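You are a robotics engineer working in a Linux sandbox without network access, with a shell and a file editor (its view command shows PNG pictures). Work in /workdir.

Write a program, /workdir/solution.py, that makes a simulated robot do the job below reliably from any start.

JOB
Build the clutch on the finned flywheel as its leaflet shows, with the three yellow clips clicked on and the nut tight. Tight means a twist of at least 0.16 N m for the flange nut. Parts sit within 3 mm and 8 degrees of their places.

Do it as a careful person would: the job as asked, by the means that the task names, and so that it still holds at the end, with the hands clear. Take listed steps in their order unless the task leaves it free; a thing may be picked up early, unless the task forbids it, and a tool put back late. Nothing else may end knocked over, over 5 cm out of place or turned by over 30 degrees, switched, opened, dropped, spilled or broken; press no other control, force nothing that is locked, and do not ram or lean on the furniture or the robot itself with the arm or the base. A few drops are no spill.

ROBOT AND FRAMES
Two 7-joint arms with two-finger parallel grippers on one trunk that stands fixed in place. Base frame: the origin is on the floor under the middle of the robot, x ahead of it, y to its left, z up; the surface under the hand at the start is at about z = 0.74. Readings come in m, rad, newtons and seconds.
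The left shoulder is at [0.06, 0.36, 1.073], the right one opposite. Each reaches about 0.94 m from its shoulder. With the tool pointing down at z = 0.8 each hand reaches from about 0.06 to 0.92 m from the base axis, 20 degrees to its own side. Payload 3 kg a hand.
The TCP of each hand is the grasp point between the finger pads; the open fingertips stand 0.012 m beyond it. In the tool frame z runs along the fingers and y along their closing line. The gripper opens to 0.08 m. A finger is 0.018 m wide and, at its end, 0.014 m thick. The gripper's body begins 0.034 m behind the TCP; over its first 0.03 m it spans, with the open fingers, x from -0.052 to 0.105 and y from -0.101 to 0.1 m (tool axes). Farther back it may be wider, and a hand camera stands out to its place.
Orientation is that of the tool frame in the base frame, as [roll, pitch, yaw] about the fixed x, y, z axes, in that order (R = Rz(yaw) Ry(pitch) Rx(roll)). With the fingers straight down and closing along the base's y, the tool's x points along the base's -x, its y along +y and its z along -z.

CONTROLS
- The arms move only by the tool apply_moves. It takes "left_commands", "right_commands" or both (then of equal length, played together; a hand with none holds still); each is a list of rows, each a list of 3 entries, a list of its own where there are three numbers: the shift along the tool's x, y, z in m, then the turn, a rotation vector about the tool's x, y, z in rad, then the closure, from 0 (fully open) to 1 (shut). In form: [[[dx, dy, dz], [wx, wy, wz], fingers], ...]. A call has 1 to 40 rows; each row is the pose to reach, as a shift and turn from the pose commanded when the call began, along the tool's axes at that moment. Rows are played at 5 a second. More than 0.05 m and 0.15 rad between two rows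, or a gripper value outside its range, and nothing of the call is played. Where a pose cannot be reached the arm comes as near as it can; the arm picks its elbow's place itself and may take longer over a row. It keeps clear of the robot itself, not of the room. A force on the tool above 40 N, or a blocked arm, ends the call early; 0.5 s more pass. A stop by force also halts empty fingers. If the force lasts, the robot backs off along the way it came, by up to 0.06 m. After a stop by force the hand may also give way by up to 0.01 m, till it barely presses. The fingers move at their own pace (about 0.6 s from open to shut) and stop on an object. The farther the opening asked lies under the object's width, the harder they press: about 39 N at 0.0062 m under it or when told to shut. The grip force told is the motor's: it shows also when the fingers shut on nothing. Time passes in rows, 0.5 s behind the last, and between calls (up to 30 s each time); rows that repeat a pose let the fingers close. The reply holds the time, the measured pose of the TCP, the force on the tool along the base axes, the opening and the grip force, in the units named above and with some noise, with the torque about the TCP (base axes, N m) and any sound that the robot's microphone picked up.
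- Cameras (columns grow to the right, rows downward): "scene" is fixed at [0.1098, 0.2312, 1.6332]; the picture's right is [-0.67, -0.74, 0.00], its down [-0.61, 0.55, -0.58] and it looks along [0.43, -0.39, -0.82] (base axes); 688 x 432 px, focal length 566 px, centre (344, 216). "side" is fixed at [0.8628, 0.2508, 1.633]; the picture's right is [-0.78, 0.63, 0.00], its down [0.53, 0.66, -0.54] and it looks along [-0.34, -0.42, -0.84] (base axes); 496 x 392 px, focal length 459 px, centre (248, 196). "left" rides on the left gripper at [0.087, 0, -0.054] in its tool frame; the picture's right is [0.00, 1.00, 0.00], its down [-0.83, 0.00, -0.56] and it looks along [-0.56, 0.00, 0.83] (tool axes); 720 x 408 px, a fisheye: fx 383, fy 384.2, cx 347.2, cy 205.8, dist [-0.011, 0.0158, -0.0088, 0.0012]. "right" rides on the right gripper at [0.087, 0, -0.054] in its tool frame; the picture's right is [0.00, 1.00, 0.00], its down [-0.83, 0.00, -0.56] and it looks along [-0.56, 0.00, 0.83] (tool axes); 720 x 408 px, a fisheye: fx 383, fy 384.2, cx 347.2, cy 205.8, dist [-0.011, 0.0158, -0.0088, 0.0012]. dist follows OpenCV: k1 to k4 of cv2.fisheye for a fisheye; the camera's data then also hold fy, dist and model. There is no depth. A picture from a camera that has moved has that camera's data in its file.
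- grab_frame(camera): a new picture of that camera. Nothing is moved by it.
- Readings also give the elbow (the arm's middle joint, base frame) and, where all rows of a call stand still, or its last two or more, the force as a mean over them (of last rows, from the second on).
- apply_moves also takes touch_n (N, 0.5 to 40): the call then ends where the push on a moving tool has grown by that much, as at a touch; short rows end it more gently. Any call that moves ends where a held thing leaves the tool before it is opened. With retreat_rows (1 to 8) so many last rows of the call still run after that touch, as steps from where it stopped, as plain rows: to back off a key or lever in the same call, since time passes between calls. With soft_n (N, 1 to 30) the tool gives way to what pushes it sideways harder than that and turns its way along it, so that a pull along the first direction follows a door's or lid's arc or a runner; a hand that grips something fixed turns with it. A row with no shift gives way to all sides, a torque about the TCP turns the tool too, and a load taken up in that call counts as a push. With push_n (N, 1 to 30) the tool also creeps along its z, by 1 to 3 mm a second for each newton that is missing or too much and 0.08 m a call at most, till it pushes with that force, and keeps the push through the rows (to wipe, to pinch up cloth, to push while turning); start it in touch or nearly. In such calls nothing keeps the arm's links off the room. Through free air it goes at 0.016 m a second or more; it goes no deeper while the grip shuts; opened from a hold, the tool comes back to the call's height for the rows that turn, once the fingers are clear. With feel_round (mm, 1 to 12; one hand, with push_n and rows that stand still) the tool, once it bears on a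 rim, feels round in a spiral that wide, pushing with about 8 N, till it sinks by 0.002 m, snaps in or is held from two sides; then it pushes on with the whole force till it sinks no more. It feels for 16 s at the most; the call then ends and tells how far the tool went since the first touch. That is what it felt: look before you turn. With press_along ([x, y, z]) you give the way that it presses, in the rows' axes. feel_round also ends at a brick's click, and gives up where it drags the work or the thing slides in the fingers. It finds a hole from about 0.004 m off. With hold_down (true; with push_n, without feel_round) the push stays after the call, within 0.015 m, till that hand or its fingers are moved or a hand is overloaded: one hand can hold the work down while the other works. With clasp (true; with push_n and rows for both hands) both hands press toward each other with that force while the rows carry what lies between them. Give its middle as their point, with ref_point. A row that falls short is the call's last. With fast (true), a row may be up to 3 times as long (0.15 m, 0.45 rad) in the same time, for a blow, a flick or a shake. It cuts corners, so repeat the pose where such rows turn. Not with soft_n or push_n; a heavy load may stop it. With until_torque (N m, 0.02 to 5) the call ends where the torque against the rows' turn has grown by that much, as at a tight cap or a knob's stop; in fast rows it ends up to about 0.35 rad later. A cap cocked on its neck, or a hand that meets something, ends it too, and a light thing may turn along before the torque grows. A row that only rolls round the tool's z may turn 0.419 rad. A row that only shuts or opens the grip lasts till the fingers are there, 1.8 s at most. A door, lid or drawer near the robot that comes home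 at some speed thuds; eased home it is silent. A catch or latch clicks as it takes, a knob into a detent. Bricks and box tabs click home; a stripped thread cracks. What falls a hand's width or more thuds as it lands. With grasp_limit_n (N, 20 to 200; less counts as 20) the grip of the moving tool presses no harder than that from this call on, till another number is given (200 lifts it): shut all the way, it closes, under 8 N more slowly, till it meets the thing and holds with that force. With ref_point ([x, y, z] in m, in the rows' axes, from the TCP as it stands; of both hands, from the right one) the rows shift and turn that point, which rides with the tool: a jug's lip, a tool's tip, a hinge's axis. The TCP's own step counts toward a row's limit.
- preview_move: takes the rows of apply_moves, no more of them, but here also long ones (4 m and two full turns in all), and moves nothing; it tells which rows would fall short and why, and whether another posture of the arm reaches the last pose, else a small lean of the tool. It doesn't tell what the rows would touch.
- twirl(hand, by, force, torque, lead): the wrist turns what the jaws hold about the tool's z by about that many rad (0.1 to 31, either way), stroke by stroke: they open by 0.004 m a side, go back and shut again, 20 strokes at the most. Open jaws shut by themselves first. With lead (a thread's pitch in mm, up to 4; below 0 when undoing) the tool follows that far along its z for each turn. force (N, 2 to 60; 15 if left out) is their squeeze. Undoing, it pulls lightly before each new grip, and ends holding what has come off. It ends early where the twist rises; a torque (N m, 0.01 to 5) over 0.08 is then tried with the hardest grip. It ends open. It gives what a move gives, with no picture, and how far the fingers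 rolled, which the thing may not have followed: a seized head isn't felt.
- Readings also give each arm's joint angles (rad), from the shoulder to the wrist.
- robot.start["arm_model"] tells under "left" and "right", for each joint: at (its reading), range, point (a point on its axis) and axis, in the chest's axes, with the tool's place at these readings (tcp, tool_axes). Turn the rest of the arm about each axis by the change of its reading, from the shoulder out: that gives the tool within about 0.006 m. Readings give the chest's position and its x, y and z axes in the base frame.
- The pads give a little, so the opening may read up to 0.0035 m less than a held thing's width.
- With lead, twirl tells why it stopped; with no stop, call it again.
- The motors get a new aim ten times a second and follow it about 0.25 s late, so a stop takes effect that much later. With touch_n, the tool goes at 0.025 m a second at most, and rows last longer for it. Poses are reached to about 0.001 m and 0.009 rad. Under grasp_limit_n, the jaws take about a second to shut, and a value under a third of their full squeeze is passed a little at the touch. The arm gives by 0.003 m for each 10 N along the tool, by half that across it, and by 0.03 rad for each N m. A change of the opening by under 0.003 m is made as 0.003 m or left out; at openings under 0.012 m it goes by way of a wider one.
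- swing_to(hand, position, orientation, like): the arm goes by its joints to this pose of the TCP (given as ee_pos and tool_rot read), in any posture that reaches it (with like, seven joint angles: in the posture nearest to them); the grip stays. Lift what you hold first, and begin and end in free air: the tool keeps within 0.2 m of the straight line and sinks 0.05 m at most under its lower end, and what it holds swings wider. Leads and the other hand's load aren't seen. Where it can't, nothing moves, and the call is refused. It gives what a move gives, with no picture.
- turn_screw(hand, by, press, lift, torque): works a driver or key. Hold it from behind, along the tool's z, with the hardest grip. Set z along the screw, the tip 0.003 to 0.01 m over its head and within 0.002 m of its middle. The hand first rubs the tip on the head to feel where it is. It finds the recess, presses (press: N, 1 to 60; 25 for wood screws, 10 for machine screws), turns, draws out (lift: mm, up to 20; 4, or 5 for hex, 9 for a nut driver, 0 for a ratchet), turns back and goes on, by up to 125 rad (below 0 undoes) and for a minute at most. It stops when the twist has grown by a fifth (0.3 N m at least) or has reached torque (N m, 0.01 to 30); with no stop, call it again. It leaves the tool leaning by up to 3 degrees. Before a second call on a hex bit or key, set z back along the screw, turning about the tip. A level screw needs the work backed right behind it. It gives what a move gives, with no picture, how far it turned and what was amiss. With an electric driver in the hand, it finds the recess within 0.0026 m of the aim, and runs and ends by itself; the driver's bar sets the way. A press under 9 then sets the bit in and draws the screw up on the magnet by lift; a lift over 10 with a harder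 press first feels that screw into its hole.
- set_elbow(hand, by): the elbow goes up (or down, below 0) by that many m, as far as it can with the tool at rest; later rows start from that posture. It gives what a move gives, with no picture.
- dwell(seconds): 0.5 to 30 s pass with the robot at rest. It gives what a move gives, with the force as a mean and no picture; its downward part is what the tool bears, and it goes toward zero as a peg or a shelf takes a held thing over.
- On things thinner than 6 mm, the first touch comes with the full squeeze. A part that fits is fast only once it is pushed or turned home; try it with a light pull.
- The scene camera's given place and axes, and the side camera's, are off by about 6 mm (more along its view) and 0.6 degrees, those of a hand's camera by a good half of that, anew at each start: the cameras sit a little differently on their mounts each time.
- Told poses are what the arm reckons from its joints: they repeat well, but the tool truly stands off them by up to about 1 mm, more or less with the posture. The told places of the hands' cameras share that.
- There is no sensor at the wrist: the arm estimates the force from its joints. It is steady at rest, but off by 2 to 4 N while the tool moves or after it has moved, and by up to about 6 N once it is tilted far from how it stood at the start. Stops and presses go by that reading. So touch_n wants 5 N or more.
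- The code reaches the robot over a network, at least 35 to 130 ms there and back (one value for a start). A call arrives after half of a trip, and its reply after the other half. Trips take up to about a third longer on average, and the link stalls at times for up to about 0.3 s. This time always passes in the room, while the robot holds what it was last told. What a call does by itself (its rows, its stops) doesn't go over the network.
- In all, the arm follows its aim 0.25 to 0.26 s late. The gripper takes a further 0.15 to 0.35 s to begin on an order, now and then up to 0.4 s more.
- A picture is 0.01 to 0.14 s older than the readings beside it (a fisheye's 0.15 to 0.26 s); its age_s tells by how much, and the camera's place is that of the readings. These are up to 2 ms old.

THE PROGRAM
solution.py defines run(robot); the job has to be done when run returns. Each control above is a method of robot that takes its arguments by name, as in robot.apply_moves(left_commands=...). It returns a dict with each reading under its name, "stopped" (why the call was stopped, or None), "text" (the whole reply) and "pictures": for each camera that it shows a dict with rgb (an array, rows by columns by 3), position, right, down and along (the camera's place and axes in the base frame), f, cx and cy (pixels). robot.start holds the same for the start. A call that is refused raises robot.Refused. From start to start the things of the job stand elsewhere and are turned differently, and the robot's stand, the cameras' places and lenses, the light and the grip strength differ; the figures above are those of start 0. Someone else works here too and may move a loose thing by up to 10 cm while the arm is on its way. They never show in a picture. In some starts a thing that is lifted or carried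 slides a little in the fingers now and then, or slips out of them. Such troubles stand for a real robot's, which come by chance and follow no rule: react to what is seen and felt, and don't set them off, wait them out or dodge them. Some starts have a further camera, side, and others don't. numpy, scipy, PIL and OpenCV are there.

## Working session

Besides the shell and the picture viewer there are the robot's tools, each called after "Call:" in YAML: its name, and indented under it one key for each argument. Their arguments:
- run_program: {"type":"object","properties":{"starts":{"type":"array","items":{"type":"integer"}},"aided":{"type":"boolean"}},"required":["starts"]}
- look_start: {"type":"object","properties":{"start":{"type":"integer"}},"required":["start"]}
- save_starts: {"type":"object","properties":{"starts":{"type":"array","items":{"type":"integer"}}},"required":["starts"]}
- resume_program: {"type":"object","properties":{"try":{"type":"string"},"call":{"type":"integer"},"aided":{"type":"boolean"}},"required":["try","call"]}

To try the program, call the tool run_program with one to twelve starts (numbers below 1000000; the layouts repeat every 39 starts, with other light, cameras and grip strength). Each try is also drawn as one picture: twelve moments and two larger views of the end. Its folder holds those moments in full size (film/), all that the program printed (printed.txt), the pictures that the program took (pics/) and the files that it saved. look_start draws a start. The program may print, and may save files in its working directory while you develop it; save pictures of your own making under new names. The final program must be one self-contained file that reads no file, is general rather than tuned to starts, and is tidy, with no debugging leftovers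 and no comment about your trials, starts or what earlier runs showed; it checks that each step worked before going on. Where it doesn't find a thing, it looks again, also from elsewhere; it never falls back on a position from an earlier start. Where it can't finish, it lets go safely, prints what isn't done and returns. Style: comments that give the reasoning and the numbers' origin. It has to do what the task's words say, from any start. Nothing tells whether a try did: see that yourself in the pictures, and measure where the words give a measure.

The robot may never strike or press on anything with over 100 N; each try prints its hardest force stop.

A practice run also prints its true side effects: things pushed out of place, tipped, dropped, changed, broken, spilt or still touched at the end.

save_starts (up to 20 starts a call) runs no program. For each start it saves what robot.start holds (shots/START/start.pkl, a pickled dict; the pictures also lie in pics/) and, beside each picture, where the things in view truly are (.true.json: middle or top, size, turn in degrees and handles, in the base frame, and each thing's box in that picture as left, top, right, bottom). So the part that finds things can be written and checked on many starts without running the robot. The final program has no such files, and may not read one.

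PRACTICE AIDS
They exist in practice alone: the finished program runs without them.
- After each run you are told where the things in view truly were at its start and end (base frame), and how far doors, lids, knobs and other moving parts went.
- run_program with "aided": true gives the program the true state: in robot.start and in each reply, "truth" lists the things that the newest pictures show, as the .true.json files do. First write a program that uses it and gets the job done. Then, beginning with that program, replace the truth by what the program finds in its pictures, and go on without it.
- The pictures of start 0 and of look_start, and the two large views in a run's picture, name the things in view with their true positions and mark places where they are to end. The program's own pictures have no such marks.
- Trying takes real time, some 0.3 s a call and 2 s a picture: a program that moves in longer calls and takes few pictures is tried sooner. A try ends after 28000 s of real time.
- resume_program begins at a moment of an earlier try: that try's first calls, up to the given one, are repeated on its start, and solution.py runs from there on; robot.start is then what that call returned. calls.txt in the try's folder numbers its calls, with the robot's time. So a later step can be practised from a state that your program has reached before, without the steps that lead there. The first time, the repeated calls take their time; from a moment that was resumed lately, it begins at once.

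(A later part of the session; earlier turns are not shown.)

```bash
cd /workdir; cat src/50_bench.py src/60_plan.py
```

```text
# ---------------------------------------------------------------------------
# What stands where
# ---------------------------------------------------------------------------

TABLE = 0.74            # about; measured more closely at the flywheel
CELL = 5 * MM
TALL = 0.45             # height given to a wall: above the wrist at any work pose
KIT = {DRUM: 1, BUSH: 1, SHOE: 3, NUT: 1, CLIP: 3, SHIM: 3}


class Part:
    def __init__(self, shape, pose):
        self.shape, self.pose = shape, pose
        self.axis = UP          # where its axis pointed when a hand last let go of it

    @property
    def middle(self):
        return self.pose(self.shape.middle)

    @property
    def yaw(self):
        return self.pose.yaw if self.shape.period and not self.fallen else 0.0

    @property
    def fallen(self):
        return self.pose.tilt > UPRIGHT

    def rims(self):
        return np.vstack(corners(self.shape, self.pose))

    def hide_in(self, view):
        for points in corners(self.shape, self.pose):
            view.cover(points)


def on_table(shape):
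    """The doubt in the pose of a part whose height is known."""
    return spread(3, 0.1, 0, 0.05 * bool(shape.period))


def share_coloured(view, points, colour):
    """The share of these points that the picture shows in this colour; hidden ones count half."""
    pixels = view.project(points)
    return view.tinted(pixels, colour).sum() / ((len(points) + view.shows(pixels).sum()) / 2)


def coloured(view, shape, pose):
    return share_coloured(view, pose(shape.skin), shape.colour) > 0.45


def find(views, shape, level):
    """The likeliest poses of a part in pictures from on high, best first."""
    seen = []
    for view in views:
        # From 0.3 m up, the picture is sharp enough within 0.24 m of this point.
        ahead = view.camera.pos + 0.13 * heading(bearing(view.camera.axes[:, 2]))
        for score, pose in search(view, shape, np.append(ahead[:2], level), 0.24, max(MM, shape.radius / 30), 10):
            pose = fit([view], shape, pose, spread(2, turn=0.05), (3, 2, 2))
            # The leaflet shows the same parts, but not with wood round them. The drum may have the flywheel under it.
            around = arc(shape.radius / MM + (22 if shape is DRUM else 8), 0)[:, :3] + pose(shape.middle)
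            if coloured(view, shape, pose) and share_coloured(view, around, WOOD) > 0.2:
                seen.append((score * match([view], shape, pose), pose))
    # A part scores 0.6 or more, a shim 0.5 and a laden flywheel 0.35; things that only look like them, less.
    poses, least = [], {SHIM: 0.38, DISC: 0.3}.get(shape, 0.52)
    for merit, pose in sorted(seen, key=lambda s: -s[0]):
        if merit > least and all(apart(pose(shape.middle), p(shape.middle)) > max(shape.radius, 0.014) for p in poses):
            poses.append(pose)
    return poses


def stand_clip(views, place):
    """The pose of a clip that stands here on one of its ends. Its outline is the same either way; the bore tells."""
    bore = moved(arc(4.1, CLIP_TOP), Pose(place))
    bore_up = np.mean([~np.isnan(view.misses(bore, 3)[0]) for view in views]) > 0.6
    return Pose(place) @ CLIP_FLIPPED if bore_up else Pose(place)


def odd_spots(views, centre, half, cell, known):
    """Places where something of a part's size, but none of the known parts, hides the wood; nearest first."""
    offsets = np.arange(-half, half, cell)
    grid = centre + np.stack(np.meshgrid(offsets, offsets, 4 * MM), axis=-1)[:, :, 0]
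    shown = wood = 0
    for view in views:
        pixels = view.project(grid)
        shown, wood = shown + view.shows(pixels), wood + view.wooden(pixels)
    odd = (shown > 1) & (wood == 0)
    for part in known:
        odd &= np.linalg.norm((grid - part.middle)[..., :2], axis=2) > part.shape.radius * (part.shape is not RACK)
    labels, count = ndimage.label(odd)
    patches = [grid[labels == i + 1] for i in range(count)]
    # A shim on its edge hides 25 square mm, the drum 5300.
    spots = [patch.mean(axis=0) - 4 * MM * UP for patch in patches if 15 < len(patch) * (cell / MM) ** 2 < 8000]
    return sorted(spots, key=lambda spot: apart(spot, centre))


def find_any_way(views, shape, spot):
    """The part as it lies at this spot, whichever way up, and how well it fits."""
    tilts = (0, 0.5, 1.0, 1.5) if shape is SHIM else (0, 0.6, 1.57, 1.85, np.pi, -1.57)
    poses = []
    for tilt in tilts:
        for yaw in np.arange(24 if shape.period or 0 < tilt < np.pi else 1) * TURN / 24:
            # The shoe is tilted about its length; for the other parts one axis is as good as another.
            part = Part(shape, Pose(axes=spin(yaw * UP) @ spin(tilt * heading(SHOE_TURN + np.pi / 2))))
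            low, high = part.rims().min(axis=0), part.rims().max(axis=0)
            start = Pose(spot - (low + high * (1, 1, 0)) / (2, 2, 1), part.pose.axes)
            poses.append(fit(views, shape, start, spread(4, 1.5, 0.12, 0.15), (14, 9, 5, 3, 2)))
    pose = max(poses, key=lambda p: evidence(views, shape, p))
    inside = np.vstack([0.75 * rims + 0.25 * rims.mean(axis=0) for rims in corners(shape, pose)])
    # Wood in deep shade comes close to bronze.
    merit = match(views, shape, pose) * any(share_coloured(view, inside, shape.colour) > 0.4
                                            > share_coloured(view, inside, SHADED_WOOD) for view in views)
    foot = np.append(pose(shape.middle + shape.height / 2 * UP)[:2], spot[2])
    if shape is CLIP and abs(pose.axes[2, 2]) > 0.95:
        pose = stand_clip(views, foot)
    elif pose.tilt < UPRIGHT and abs(pose.pos[2] - spot[2]) < 2 * MM:
        pose = Pose.flat(foot, pose.yaw * bool(shape.period)) @ Pose(-shape.middle)
    return Part(shape, pose), merit


def find_rack(views, near):
    """Wood on wood shows faintly, and one side of a rib passes for the other; so all places along it are tried."""
    starts = [fit(views, RACK, pose, on_table(RACK))
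              for view in views for _, pose in search(view, RACK, near, 0.075, 0.7 * MM, 2)]
    poses = sorted((start @ Pose((x * MM, 0, 0)) for start in starts for x in range(-58, 59, 2)),
                   key=lambda p: -match(views, RACK, p))[:8]
    pose = max((fit(views, RACK, p, on_table(RACK)) for p in poses), key=lambda p: match(views, RACK, p), default=None)
    if pose is None or match(views, RACK, pose) < 0.35:
        raise Trouble("the shims' rack is not to be seen")
    return Part(RACK, pose)


class Bench:
    """The table with the kit on it, and whatever else stands in the hands' way."""

    def __init__(self):
        self.level = TABLE
        self.flywheel, self.rack, self.loose = None, None, []
        self.seated = []                    # (shape, pose on the flywheel)
        self.pending = None                 # the same for a part that is not yet known to be home
        self.spots = []                     # places where something unknown has come to lie
        self.first_spots = []               # those where something lay when the kit was still complete
        self.ghosts = []                    # (shape, place) where a closer look showed no such part
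        self.top = None                     # the table top, less what stands on it and is not of the kit
        self.mishaps = []                   # (hand, position, yaw) of grips that failed
        self.fixtures = np.zeros((0, 3))    # points on the walls, the leaflet and other people's things
        self.bare = np.zeros((0, 3))        # points well inside the table top

    def parts(self):
        return [part for part in [self.flywheel, self.rack] + self.loose if part]

    def obstacles(self, *but):
        return np.vstack([self.fixtures] + [part.rims() for part in self.parts() if part not in but])

    def count_seated(self, shape):
        return sum(s is shape for s, _ in self.seated)

    def missing(self, shape):
        return self.count_seated(shape) + sum(part.shape is shape for part in self.loose) < KIT[shape]

    def on_top(self, point):
        return self.top is None or self.top.query(point[:2])[0] < 6 * MM

    def note(self, seated=None, pending=None):
        self.seated += [seated] * bool(seated)
        self.pending = pending
        self.flywheel.shape = assembly(self.seated, pending)

    def add(self, part):
        """Take in a part that was so far mapped as something unknown."""
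        self.loose.append(part)
        near = spatial.KDTree(part.rims()[:, :2]).query(self.fixtures[:, :2])[0] < 0.025
        self.fixtures = self.fixtures[~near | (self.fixtures[:, 2] > self.level + 0.07)]

    def racked(self, part):
        return part.shape is SHIM and (abs(self.rack.pose.inverse()(part.middle)[:2]) < (0.062, 0.014)).all()

    def off_rib(self, point):
        """How far along the rack a point lies from the middle of the nearest rib, in mm."""
        return min((self.rack.pose.inverse()(point)[0] / MM - rib for rib in RIBS), key=abs)

    def find_rest(self, views, shim):
        """How a shim lies: flat on the table, the rack or a rib, or leaning on a rib at 35 degrees."""
        poses = []
        for height, tilt in ((0, 0), (RACK_TOP, 0), (RIB_TOP, 0), (10.5, 0.6), (10.5, -0.6)):
            centre = np.append(shim.middle[:2], self.level + height * MM)
            for _, pose in search(views[0], SHIM, centre, 0.015, 0.4 * MM, 2):
                pose = Pose(pose.pos, spin(tilt * self.rack.pose.axes[:, 1]))
                poses.append(fit(views, SHIM, pose, spread(3, 0.5, 0.1 * bool(tilt))))
                poses[-1].pos[2] = centre[2]
        return max(poses, key=lambda p: match(views, SHIM, fit(views, SHIM, p, spread(1, 1))), default=shim.pose)

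    def find_flywheel(self, views):
        places = [pose.pos for pose in find(views, DISC, self.level) if self.on_top(pose.pos)][:2]
        if self.count_seated(BUSH):
            # The drum hides much of the flywheel, and is then the better mark.
            places += [pose.pos - DRUM_SEAT * MM * UP for pose in find(views, DRUM, self.level + DRUM_SEAT * MM)[:1]]
        if not places:
            raise Trouble("the flywheel is not to be seen")

        def nearest(place):
            return sorted(views, key=lambda view: apart(view.tool.pos, place))[:3]

        place = max(places, key=lambda p: sum(match([view], DISC, fit([view], DISC, Pose(p), spread(1)))
                                              for view in nearest(p)))
        whole = assembly(self.seated, self.pending)
        return Part(whole, turn_to_match(nearest(place), whole, Pose(place)))

    def take_in(self, views):
        """Find all parts anew. Each is then left out of the pictures, lest a hole in it pass for a small part."""
        self.flywheel, self.loose = self.find_flywheel(views), []
        for view in views:
            self.flywheel.hide_in(view)
        for shape in filter(self.missing, KIT):
            # A shim lies up to 15 mm above the table; it is sought at a height in between.
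            for pose in find(views, shape, self.level + 11 * MM * (shape is SHIM)):
                part = Part(shape, pose)
                ghost = any(s is shape and apart(place, part.middle) < 0.008 for s, place in self.ghosts)
                if self.missing(shape) and self.on_top(part.middle) and not ghost:
                    self.loose.append(part)
                    for view in views:
                        part.hide_in(view)
        spots = odd_spots(views, np.array([0.65, -0.12, self.level]), 0.55, 2.5 * MM, self.parts())
        self.spots = [spot for spot in spots if self.on_top(spot) and all(apart(spot, s) > 0.012 for s in self.first_spots)]
        self.map_out(views)

    def map_out(self, views):
        """Map the heights: a point in the air is free if some picture shows the table behind it."""
        grid = np.stack(np.meshgrid(np.arange(0.25, 1.15, CELL), np.arange(-0.8, 0.65, CELL), self.level,
                                    indexing="ij"), axis=-1)[:, :, 0]
        height = np.full(grid.shape[:2], TALL)
        for view in views:
            wood = abs(view.chroma @ (1, 1j) / view.hand.wood - WOOD[0]) < WOOD[1]
            wood = cv2.erode(wood.astype(np.uint8) & view.clear, np.ones((3, 3), np.uint8))
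            for rise in np.arange(0, 0.13, 0.01):
                free = view.sample(wood, view.project(grid + rise * UP), cv2.INTER_NEAREST) > 0
                height[free] = np.minimum(height[free], rise)
        for part in self.parts():
            height[np.linalg.norm((grid - part.middle)[..., :2], axis=2) < part.shape.radius + 0.02] = 0
        height[(height < 0.015) & (ndimage.grey_opening(height, 3) == 0)] = 0       # specks in the grain
        patches = ndimage.label(ndimage.binary_opening(height == 0, np.ones((5, 5))))[0]
        top = patches == np.bincount(patches[patches > 0]).argmax()
        height[:, ~top.any(axis=0)] = TALL
        for j in np.flatnonzero(top.any(axis=0)):
            first, last = np.flatnonzero(top[:, j])[[0, -1]]
            # On the robot's side the table just ends. On the far side the leaflet leans back at 61 degrees.
            height[:first, j] = 0
            height[last:, j] = np.minimum(1.8 * (grid[last:, j, 0] - grid[last, j, 0]), TALL)
        foot = ndimage.minimum_filter(height, 3)
        self.fixtures = np.vstack([(grid + (height - drop)[..., None] * UP)[(height - drop > foot) & (height > 0)]
                                   for drop in np.arange(0, TALL, 0.015)])
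        self.bare = grid[::2, ::2][ndimage.binary_erosion(top, iterations=10)[::2, ::2]]
        if self.top is None and not any(map(self.missing, KIT)):
            self.top, self.first_spots = spatial.KDTree(grid[top][:, :2]), self.spots


# ---------------------------------------------------------------------------
# Choosing grips and places
# ---------------------------------------------------------------------------

ALL_ROUND = np.arange(24) * TURN / 24
# Leaning gains reach, or room at a wall. Beyond 0.3 rad the camera would meet the table.
LEANS = (0.0, 0.15, -0.15, 0.3, -0.3, -0.45, -0.6)
# With the fingertips 2 mm over the table, the camera stays 5 mm clear of it at the one and the body at the other.
LEAN_RANGE = (-0.82, 0.4)

# A shoe is held end to end, from its pivot boss to the far corner of its lining:
# only there do the fingers fit in between its neighbours on the flywheel.
SHOE_GRIP = (20.6, 17.05, 5.5)

SEATS = {
    SHIM: [Pose(np.append(p, DISC_TOP) * MM) for p in PIVOTS],
    SHOE: [Pose.flat((DISC_TOP + SHIM_THICK) * MM * UP, a) for a in THIRDS],
    CLIP: [Pose(np.append(p, 33.8) * MM) for p in PIVOTS],
    BUSH: [Pose(COLLAR_TOP * MM * UP)],
    DRUM: [Pose(DRUM_SEAT * MM * UP)],
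    NUT: [Pose(62 * MM * UP)],
}


class Hold:
    """A way to hold a part, in its own frame and in mm.

    point    where the middle between the fingertips goes
    turns    the tool's yaws that it allows
    feel     the fingertips first touch what the part lies on
    final    the part can go onto the flywheel when held so
    rights   the change of the tool's lean that would bring a fallen part upright
    """

    def __init__(self, point, turns, opening, width, feel=False, final=True, cost=0, rights=0.0):
        self.point, self.opening, self.width = np.array(point) * MM, opening * MM, width * MM
        self.turns, self.feel, self.final, self.cost, self.rights = turns, feel, final, cost, rights


def fallen_holds(bench, part):
    """The jaws close along a level line across the part, so that a change of lean rolls it toward upright."""
    shape, axis = part.shape, part.pose.axes[:, 2]
    centre, width = {SHIM: ((0, 0, 0.8), 16.8), SHOE: (SHOE_GRIP, 51.5), CLIP: ((0, 0, 4.3), 13.7),
                     BUSH: ((0, 0, 10), 27.7), DRUM: ((0, 0, 33), 34), NUT: ((0, 0, 4), 26.9)}[shape]

    def point(centre):
        there = part.pose(np.array(centre) * MM)
        return (np.append(there[:2], max(there[2] - 7 * MM, bench.level + 1.5 * MM)) - part.pose.pos) / MM

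    if shape is SHOE:
        yaws = bearing(part.pose.axes @ heading(SHOE_TURN + np.pi / 2)) + np.array([0.5, -0.5]) * np.pi
    else:
        yaws = ALL_ROUND if part.pose.tilt > 2.9 else bearing(axis) + np.array([0, np.pi])
    # A part on its head is always rolled away from the camera. The last quarter of the way it falls by itself.
    ways = [Hold(point(centre), [yaw], width + 10, width, final=False,
                 rights=0.72 * (wrap(np.arctan2(axis @ heading(yaw), axis[2]) + 0.25) - 0.25)) for yaw in yaws]
    if abs(axis[2]) < 0.4:
        # Failing that, it is held by its faces and moved to where there is more room.
        length = shape.height / MM
        ways.append(Hold(point(shape.middle / MM + length / 2 * UP), bearing(axis) + np.array([0.5, -0.5]) * np.pi,
                         length + 14, length, final=False, cost=60))
    return ways


def rack_holds(bench, shim):
    ends, off, flat = bench.rack.yaw + np.array([0, np.pi]), bench.off_rib(shim.middle), shim.pose.tilt < 0.1
    if flat and abs(off) < 7:
        # It overhangs its rib, so the fingertips can go below it if they close along the rack.
        return [Hold((0, 0, -2), ends + np.pi / 2, 24, 16.8), Hold((0, 0, 0), ends, 22, 16.8, feel=True, cost=2)]
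    # Between the ribs the jaws close across the rack, 1.5 mm clear of the nearest rib.
    shift = np.sign(off) * max(15.5 - abs(off), 0) * heading(bench.rack.yaw)
    return [Hold(shift - 2 * (not flat) * UP, ends, 22, 16.8, feel=flat, final=flat)]


def holds(bench, part):
    """The heights keep the gripper's body, 46 mm above the fingertips, off the stud once a part is seated."""
    if part is bench.flywheel:
        if bench.count_seated(BUSH):
            return [Hold((0, 0, 63), ALL_ROUND, 24, 8)]
        return [Hold((0, 0, 44), ALL_ROUND, 26, 11.8)]
    if bench.racked(part):
        return rack_holds(bench, part)
    if part.fallen:
        return fallen_holds(bench, part)
    return {
        SHIM: [Hold((0, 0, 0), ALL_ROUND, 24, 16.8, feel=True)],
        SHOE: [Hold(SHOE_GRIP, SHOE_TURN + np.array([0, np.pi]), 60, 51.5),
               Hold(26.4 * heading(0.8) + 4 * UP, 0.8 + np.array([1, -1]) * np.pi / 2, 34, 21.8, final=False)],
        CLIP: [Hold((0, 0, 2.5), ALL_ROUND, 24, 13.7)],
        BUSH: [Hold((0, 0, 18), ALL_ROUND, 36, 21.5)],
        # The drum would swivel between the pads when pushed; fingertips on its web keep it level.
        DRUM: [Hold((0, 0, DRUM_WEB), ALL_ROUND, 44, 34, feel=True)],
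        NUT: [Hold((0, 0, 5), np.pi / 2 + np.arange(6) * TURN / 6, 34, 19)],
    }[part.shape]


def effort(hand, obstacles, pos, yaw, lean, opening):
    """How ill a pose suits the hand; without end if it is out of reach or leaves under 3 mm of room."""
    stretch = hand.stretch(pos, yaw, lean)
    if stretch > REACH:
        return np.inf
    room = hand.room(obstacles, tool_pose(pos, yaw, lean), opening)
    if room < 3 * MM:
        return np.inf
    return (3 * (1 - room / 0.03) ** 2 + 4 * abs(lean) + 30 * max(stretch - 0.67, 0)
            + 0.1 * abs(yaw - bearing(pos - hand.shoulder)))


class Grip:
    """A hold as one hand takes it."""

    def __init__(self, hand, hold, turn, lean, aside):
        self.hand, self.hold, self.turn, self.lean = hand, hold, turn, lean
        self.aside = aside              # how far from the middle of the pads the part is taken
        self.last_lean = np.clip(lean + hold.rights, *LEAN_RANGE)      # the lean at which it is put down

    def stance(self, part):
        """Position, yaw and lean of the tool."""
        tips = Pose.flat(part.pose.pos, part.yaw)(self.hold.point)
        yaw = self.hand.wound(part.yaw + self.turn, tips)
        # A leaning finger takes the part 4 mm from its low corner, which stays at the hold's height.
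        # A part that is to be rolled is taken nearer the middle, as the other corner will be the low one.
        inset = (8 if self.hold.rights else 4) * MM
        pad = ((9 * MM - inset) * np.sign(self.lean) + self.aside, 0, TIP)
        return tips + inset * abs(np.sin(self.lean)) * UP - tool_axes(yaw, self.lean) @ pad, yaw, self.lean


def grips(bench, part, hands, leans, without=None):
    """All grips that are possible where the part lies, as (effort, grip), best first."""
    racked = bench.racked(part)
    obstacles = bench.obstacles(part, without, bench.rack if racked else None)
    # A part that is narrower than a finger and touches something else can only be taken by the pads' edge.
    asides = (0, 5.5 * MM, -5.5 * MM) if part.shape in (SHIM, CLIP) and not racked else (0,)
    if part.fallen and not racked and len(leans) > 1:
        leans = (*leans, LEAN_RANGE[1])
    tries = [Grip(hand, hold, turn, lean, aside) for hand in hands for hold in holds(bench, part)
             for turn in hold.turns for lean in leans for aside in (asides[:1] if lean else asides)]
    rated = []
    for grip in tries:
        pos, yaw, lean = grip.stance(part)
        failed = sum(hand is grip.hand and apart(pos, p) < 0.02 and abs(yaw - y) < 0.6 for hand, p, y in bench.mishaps)
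        cost = grip.hold.cost + 2 * failed + 2.5 * bool(grip.aside)
        if grip.hold.rights:
            cost += 25 * abs(lean + grip.hold.rights - grip.last_lean) + 5 * abs(grip.last_lean)
        rated.append((cost + effort(grip.hand, obstacles, pos, yaw, lean, grip.hold.opening), grip))
    return sorted((pair for pair in rated if pair[0] < np.inf), key=lambda pair: pair[0])


def viewpoints(bench, hand, place):
    """Up to three stances from which the hand's camera sees a place, each from another side."""
    tries = [(place + 0.11 * UP - back * heading(yaw), hand.wound(yaw, place), lean)
             for yaw in ALL_ROUND for back, lean in ((0, 0.0), (-0.03, -0.3), (0.07, 0.3))]
    rated = [(effort(hand, bench.fixtures, *stance, WIDE), stance) for stance in tries]
    stances = []
    for cost, stance in sorted(rated, key=lambda pair: pair[0]):
        if cost < np.inf and all(abs(wrap(stance[1] - other[1])) > 1.2 for other in stances):
            stances.append(stance)
    return sorted(stances[:3], key=lambda stance: stance[1])


def in_the_way(bench, part, hands):
    """The neighbour that keeps the hands from a part, if there is one."""
    if not grips(bench, part, hands, LEANS):
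        for other in sorted([bench.flywheel] + bench.loose, key=lambda p: apart(p.middle, part.middle))[1:4]:
            if grips(bench, part, hands, LEANS, other):
                return other


def seat_yaw(bench, shape, seat, grip):
    """The best yaw of the tool over a seat, as (effort, yaw)."""
    hand, target = grip.hand, bench.flywheel.pose @ seat
    if shape is SHOE:
        # With the camera outside the ring of pins, the shaft hides nothing.
        tries = [(0.3 * (grip.turn == SHOE_TURN), target.yaw + grip.turn)]
    elif shape in (SHIM, CLIP):
        inward = bearing(bench.flywheel.middle - target.pos)
        tries = [(abs(off), inward + off) for off in (0, 0.3, -0.3, 0.6, -0.6)]
    elif shape is NUT:
        tries = [(0, hand.mid_yaw(target.pos) + STROKE / 2)]
    else:
        tries = [(0, bearing(target.pos - hand.shoulder))]
    tries = [(cost, hand.wound(yaw, target.pos)) for cost, yaw in tries]
    return min((cost if hand.stretch(target.pos + 0.045 * UP, yaw) < np.inf else np.inf, yaw) for cost, yaw in tries)


def straight_on(bench, part, hand):
    """The best (grip, seat) with which this hand takes the part right onto the flywheel, or None."""
    taken = [seat for shape, seat in bench.seated if shape is part.shape]
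    free = [seat for seat in SEATS[part.shape]
            if not any(apart(seat(part.shape.middle), other(part.shape.middle)) < 0.01 for other in taken)]
    plans = [(cost + seat_yaw(bench, part.shape, seat, grip)[0], grip, seat)
             for cost, grip in grips(bench, part, [hand], [0.0]) if grip.hold.final for seat in free]
    best = min(plans, key=lambda plan: plan[0], default=[np.inf])
    return best[1:] if best[0] < np.inf else None


def low_way(bench, hand, pos, yaw, lean):
    """Stances that take the hand's load to above pos, 10 mm over what is in the way; None if there is no room.

    The way leads round the flywheel. A part that slips then falls a short way, and beside the work.
    """
    load, shape = hand.load, hand.load.part.shape
    track = np.linspace(hand.pos, pos, 400) * (1, 1, 0)
    if load.part is not bench.flywheel:
        off = track - bench.flywheel.middle * (1, 1, 0)
        radii = np.linalg.norm(off, axis=1)
        track += off * np.maximum(min(radii[0], radii[-1], beside_flywheel(shape)) / radii - 1, 0)[:, None]
    lengths = np.append(0, np.cumsum(np.linalg.norm(np.diff(track, axis=0), axis=1)))
    shares = hand.shares(lengths[-1], yaw, lean, 0.02)
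    points = np.array([np.interp(shares * lengths[-1], lengths, column) for column in track.T]).T
    stances = list(zip(points, hand.yaw + shares * (yaw - hand.yaw), hand.lean + shares * (lean - hand.lean)))
    obstacles = bench.obstacles(load.part)
    enough = min([8 * MM] + [hand.room(bench.fixtures, tool, hand.opening) - MM
                             for tool in (hand.pose, tool_pose(pos, yaw, lean))])
    for point, *attitude in stances:
        axes = tool_axes(*attitude)
        near = np.linalg.norm((obstacles - point - axes @ load.held(shape.middle))[:, :2], axis=1) < shape.radius + 0.015
        point[2] = obstacles[near, 2].max(initial=bench.level) + 0.01 + load.hang(attitude[1])
        while hand.room(obstacles, Pose(point, axes), hand.opening) < enough and point[2] < bench.level + 0.2:
            point[2] += 5 * MM
        if point[2] >= bench.level + 0.2 or hand.stretch(point, *attitude) > REACH + 5 * MM or enough < 2 * MM:
            return None
    # Each row also clears what its neighbours have to. There is no dip on the way, and no climb of over 15 mm a row.
    heights = ndimage.maximum_filter1d(points[:, 2], 3)
    heights = np.minimum(np.maximum.accumulate(heights), np.maximum.accumulate(heights[::-1])[::-1])
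    heights[[0, -1]] = np.maximum(heights[[0, -1]], (hand.pos[2], pos[2]))
    rows = np.arange(len(heights))
    points[:, 2] = (heights - 0.015 * abs(rows - rows[:, None])).max(axis=1)
    return stances if hand.can_follow(hand.joints, [tool_pose(*stance) for stance in stances]) else None


def beside_flywheel(shape):
    """The distance from the flywheel's middle at which a part would fall 10 mm clear of it."""
    return DISC.radius + shape.radius + 0.01


def can_work(bench, hand, place):
    """Whether the hand can stand upright over any pin, turned any way, with the flywheel at this place."""
    pos = place + 0.042 * UP
    return (hand.stretch(pos, hand.mid_yaw(pos)) < REACH - 0.035
            and all(hand.room(bench.fixtures, tool_pose(pos - RING * MM * heading(yaw), yaw), WIDE) > 8 * MM
                    for yaw in ALL_ROUND[::2]))


def free_places(bench, part, near):
    """Places on the bare table for this part, those with room all round and near the given point first."""
    others = bench.obstacles(part)
    room = spatial.KDTree(others[:, :2]).query(bench.bare[:, :2])[0] - part.shape.radius
    # A fallen part may have to be rolled once more, with the camera down beside it.
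    ample = 0.025 if part is bench.flywheel else 0.13 if part.fallen else 0.045
    cost = np.linalg.norm((bench.bare - near)[:, :2], axis=1) + 8 * np.maximum(ample - room, 0)
    return [np.append(bench.bare[i, :2], bench.level) for i in np.argsort(cost) if room[i] > 0.012]
```

```bash
cd /workdir; grep -n 'survey ->' runs/044_start112/log.txt | cut -c1-400; grep -n 'examine shoe' runs/044_start112/log.txt | cut -c1-200; echo; grep -n -B22 -A1 'Setback 2' runs/044_start108/log.txt | cut -c1-200; grep -n 'survey ->' runs/044_start108/log.txt | cut -c1-400
```

```text
46:  40    39   survey -> fw [490.3 -25.1   0. ] y110.0 t0.00; drum [ 538. -266.]; bush [716.  23.]; shoe [703.  92.]; shoe [444.  80.]; shoe [817. 167.]; nut [ 730. -208.]; clip [779. -56.]; clip [ 644. -308.]; clip [ 659. -146.]; shim [595.  84.]; shim [597.  -9.]; shim [595.  37.]
432: 307   364   survey -> fw [489.2 -25.2  -0.1] y110.0 t0.00; drum [ 536. -267.]; bush [714.  22.]; shoe [808. 185.]; nut [ 729. -209.]; clip [776. -57.]; clip [ 642. -307.]; clip [ 657. -147.]
212: 147   173    examine shoe [432.5 100.7   0. ] y-99.2 t0.00 left yaw -1.17 lean 0.00 feel 0
236: 165   200   examine shoe [ 540.  -118.4   -0.1] y-151.9 t0.00 right yaw 1.05 lean 0.00 feel 0
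299: 206   243    examine shoe [715.9 111.4   0. ] y-161.1 t0.00 left yaw 0.89 lean 0.00 feel 0
323: 224   271   examine shoe [ 519.8 -161.4   -0.1] y27.4 t0.00 right yaw 1.04 lean 0.00 feel 0
372: 255   305    examine shoe [795.9 177.3   0. ] y-62.0 t0.00 left yaw -0.52 lean 0.15 feel 0
443: 311   378    examine shoe [784.1 186.5  -0.1] y-39.9 t0.00 left yaw -0.14 lean 0.15 feel 0
470: 331   412   examine shoe [ 508.4 -130.1   -0.1] y-61.7 t0.00 right yaw 2.62 lean 0.00 feel 0

268- 198   252    . r [369.8 -90.  250.2] o79.9 F [2.7, 1.7, 0.9] Tz 0.0 e-366 swing 
269- 200   253    look -> pic 54 yaw -0.00 lean -0.00 elbow [ 0.05 -0.37  1.4 ]
270- 200   253    map_out -> None
271- 200   253   survey -> fw [ 680.6 -137.8    0.3] y72.0 t0.00; drum [ 540. -377.]; bush [ 604. -265.]; shoe [599. -77.]; shoe [648. 180.]; shoe [677.  42.]; nut [ 705. -276.]; clip [569. -50.]; cli
272- 200   253   look_at_shims -> [595.   39.7  -0.1] y89.9 t0.00
273- 200   253   find_fallen spots []
274- 201   265   . r [369.8 -90.1 250.3] o79.9 F [2.6, 1.7, 1.0] Tz 0.01 e-366  
275- 201   265   route -> (1, True)
276- 202   268   . r [ 695.  -131.3  140.7] o79.9 F [0.4, 0.8, 0.1] Tz 0.05 e-277 swing 
277- 204   269   look -> pic 55 yaw 0.43 lean -0.00 elbow [ 0.29 -0.28  1.29]
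278- 204   269   locate -> True flywheel [ 681.2 -137.     0.2] y72.2 t0.00 m0.82 
279- 204   269  prepare -> right fw [ 681.2 -137.     0.2] y72.2 t0.00 m0.82 mount [ 7.9 -5.  -7.5]
280- 204   269  mount ======== shoe
281- 204   269   examine shoe [589.3 -55.1   0.3] y-102.4 t0.00 right yaw 1.91 lean 0.00 feel 0
282- 204   269    route -> (1, True)
283- 205   272    . r [601.6 -78.4 101. ] o79.9 F [0.1, 1.6, 0.8] Tz -0.09 e-256 swing 
284- 207   273    look -> pic 56 yaw 1.91 lean 0.00 elbow [ 0.26 -0.26  1.31]
285- 207   273    locate -> True shoe [590.1 -55.2   0.3] y-102.7 t0.00 m1.00 
286- 207   273   take shoe [590.1 -55.2   0.3] y-102.7 t0.00 right yaw 1.91 lean 0.00 feel 0
287- 208   275    . r [601.7 -78.8 100.6] o59.9 F [0.1, 1.8, 0.9] Tz -0.07 e-256  
288- 209   276    . r [601.6 -79.1  47.4] o59.9 F [0.9, 0.8, 1.1] Tz 0.03 e-247  
289- 211   277    look -> pic 57 yaw 1.91 lean 0.00 elbow [ 0.29 -0.25  1.28]
290: 211   277  PRINT Setback 2: the shoe is not where it was.
291- 212   279  . r [601.6 -79.5 100.7] o59.9 F [1.6, 1.5, -0.7] Tz -0.07 e-259  
46:  40    42   survey -> fw [ 680.6 -138.3    0. ] y72.0 t0.00; drum [ 540. -378.]; bush [ 604. -266.]; shoe [648. 180.]; shoe [677.  42.]; shoe [ 583. -103.]; nut [ 706. -277.]; clip [ 525. -141.]; clip [568. -50.]; clip [ 591. -209.]; shim [597.  84.]; shim [600. -10.]; shim [598.  38.]
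271: 200   253   survey -> fw [ 680.6 -137.8    0.3] y72.0 t0.00; drum [ 540. -377.]; bush [ 604. -265.]; shoe [599. -77.]; shoe [648. 180.]; shoe [677.  42.]; nut [ 705. -276.]; clip [569. -50.]; clip [ 526. -140.]; clip [ 591. -209.]
337: 252   324   survey -> fw [ 680.7 -137.8    0.3] y72.0 t0.00; drum [ 540. -378.]; bush [ 604. -265.]; shoe [648. 180.]; shoe [677.  42.]; shoe [686. -52.]; nut [ 705. -276.]; clip [ 526. -140.]; clip [ 591. -209.]; clip [568. -49.]
```

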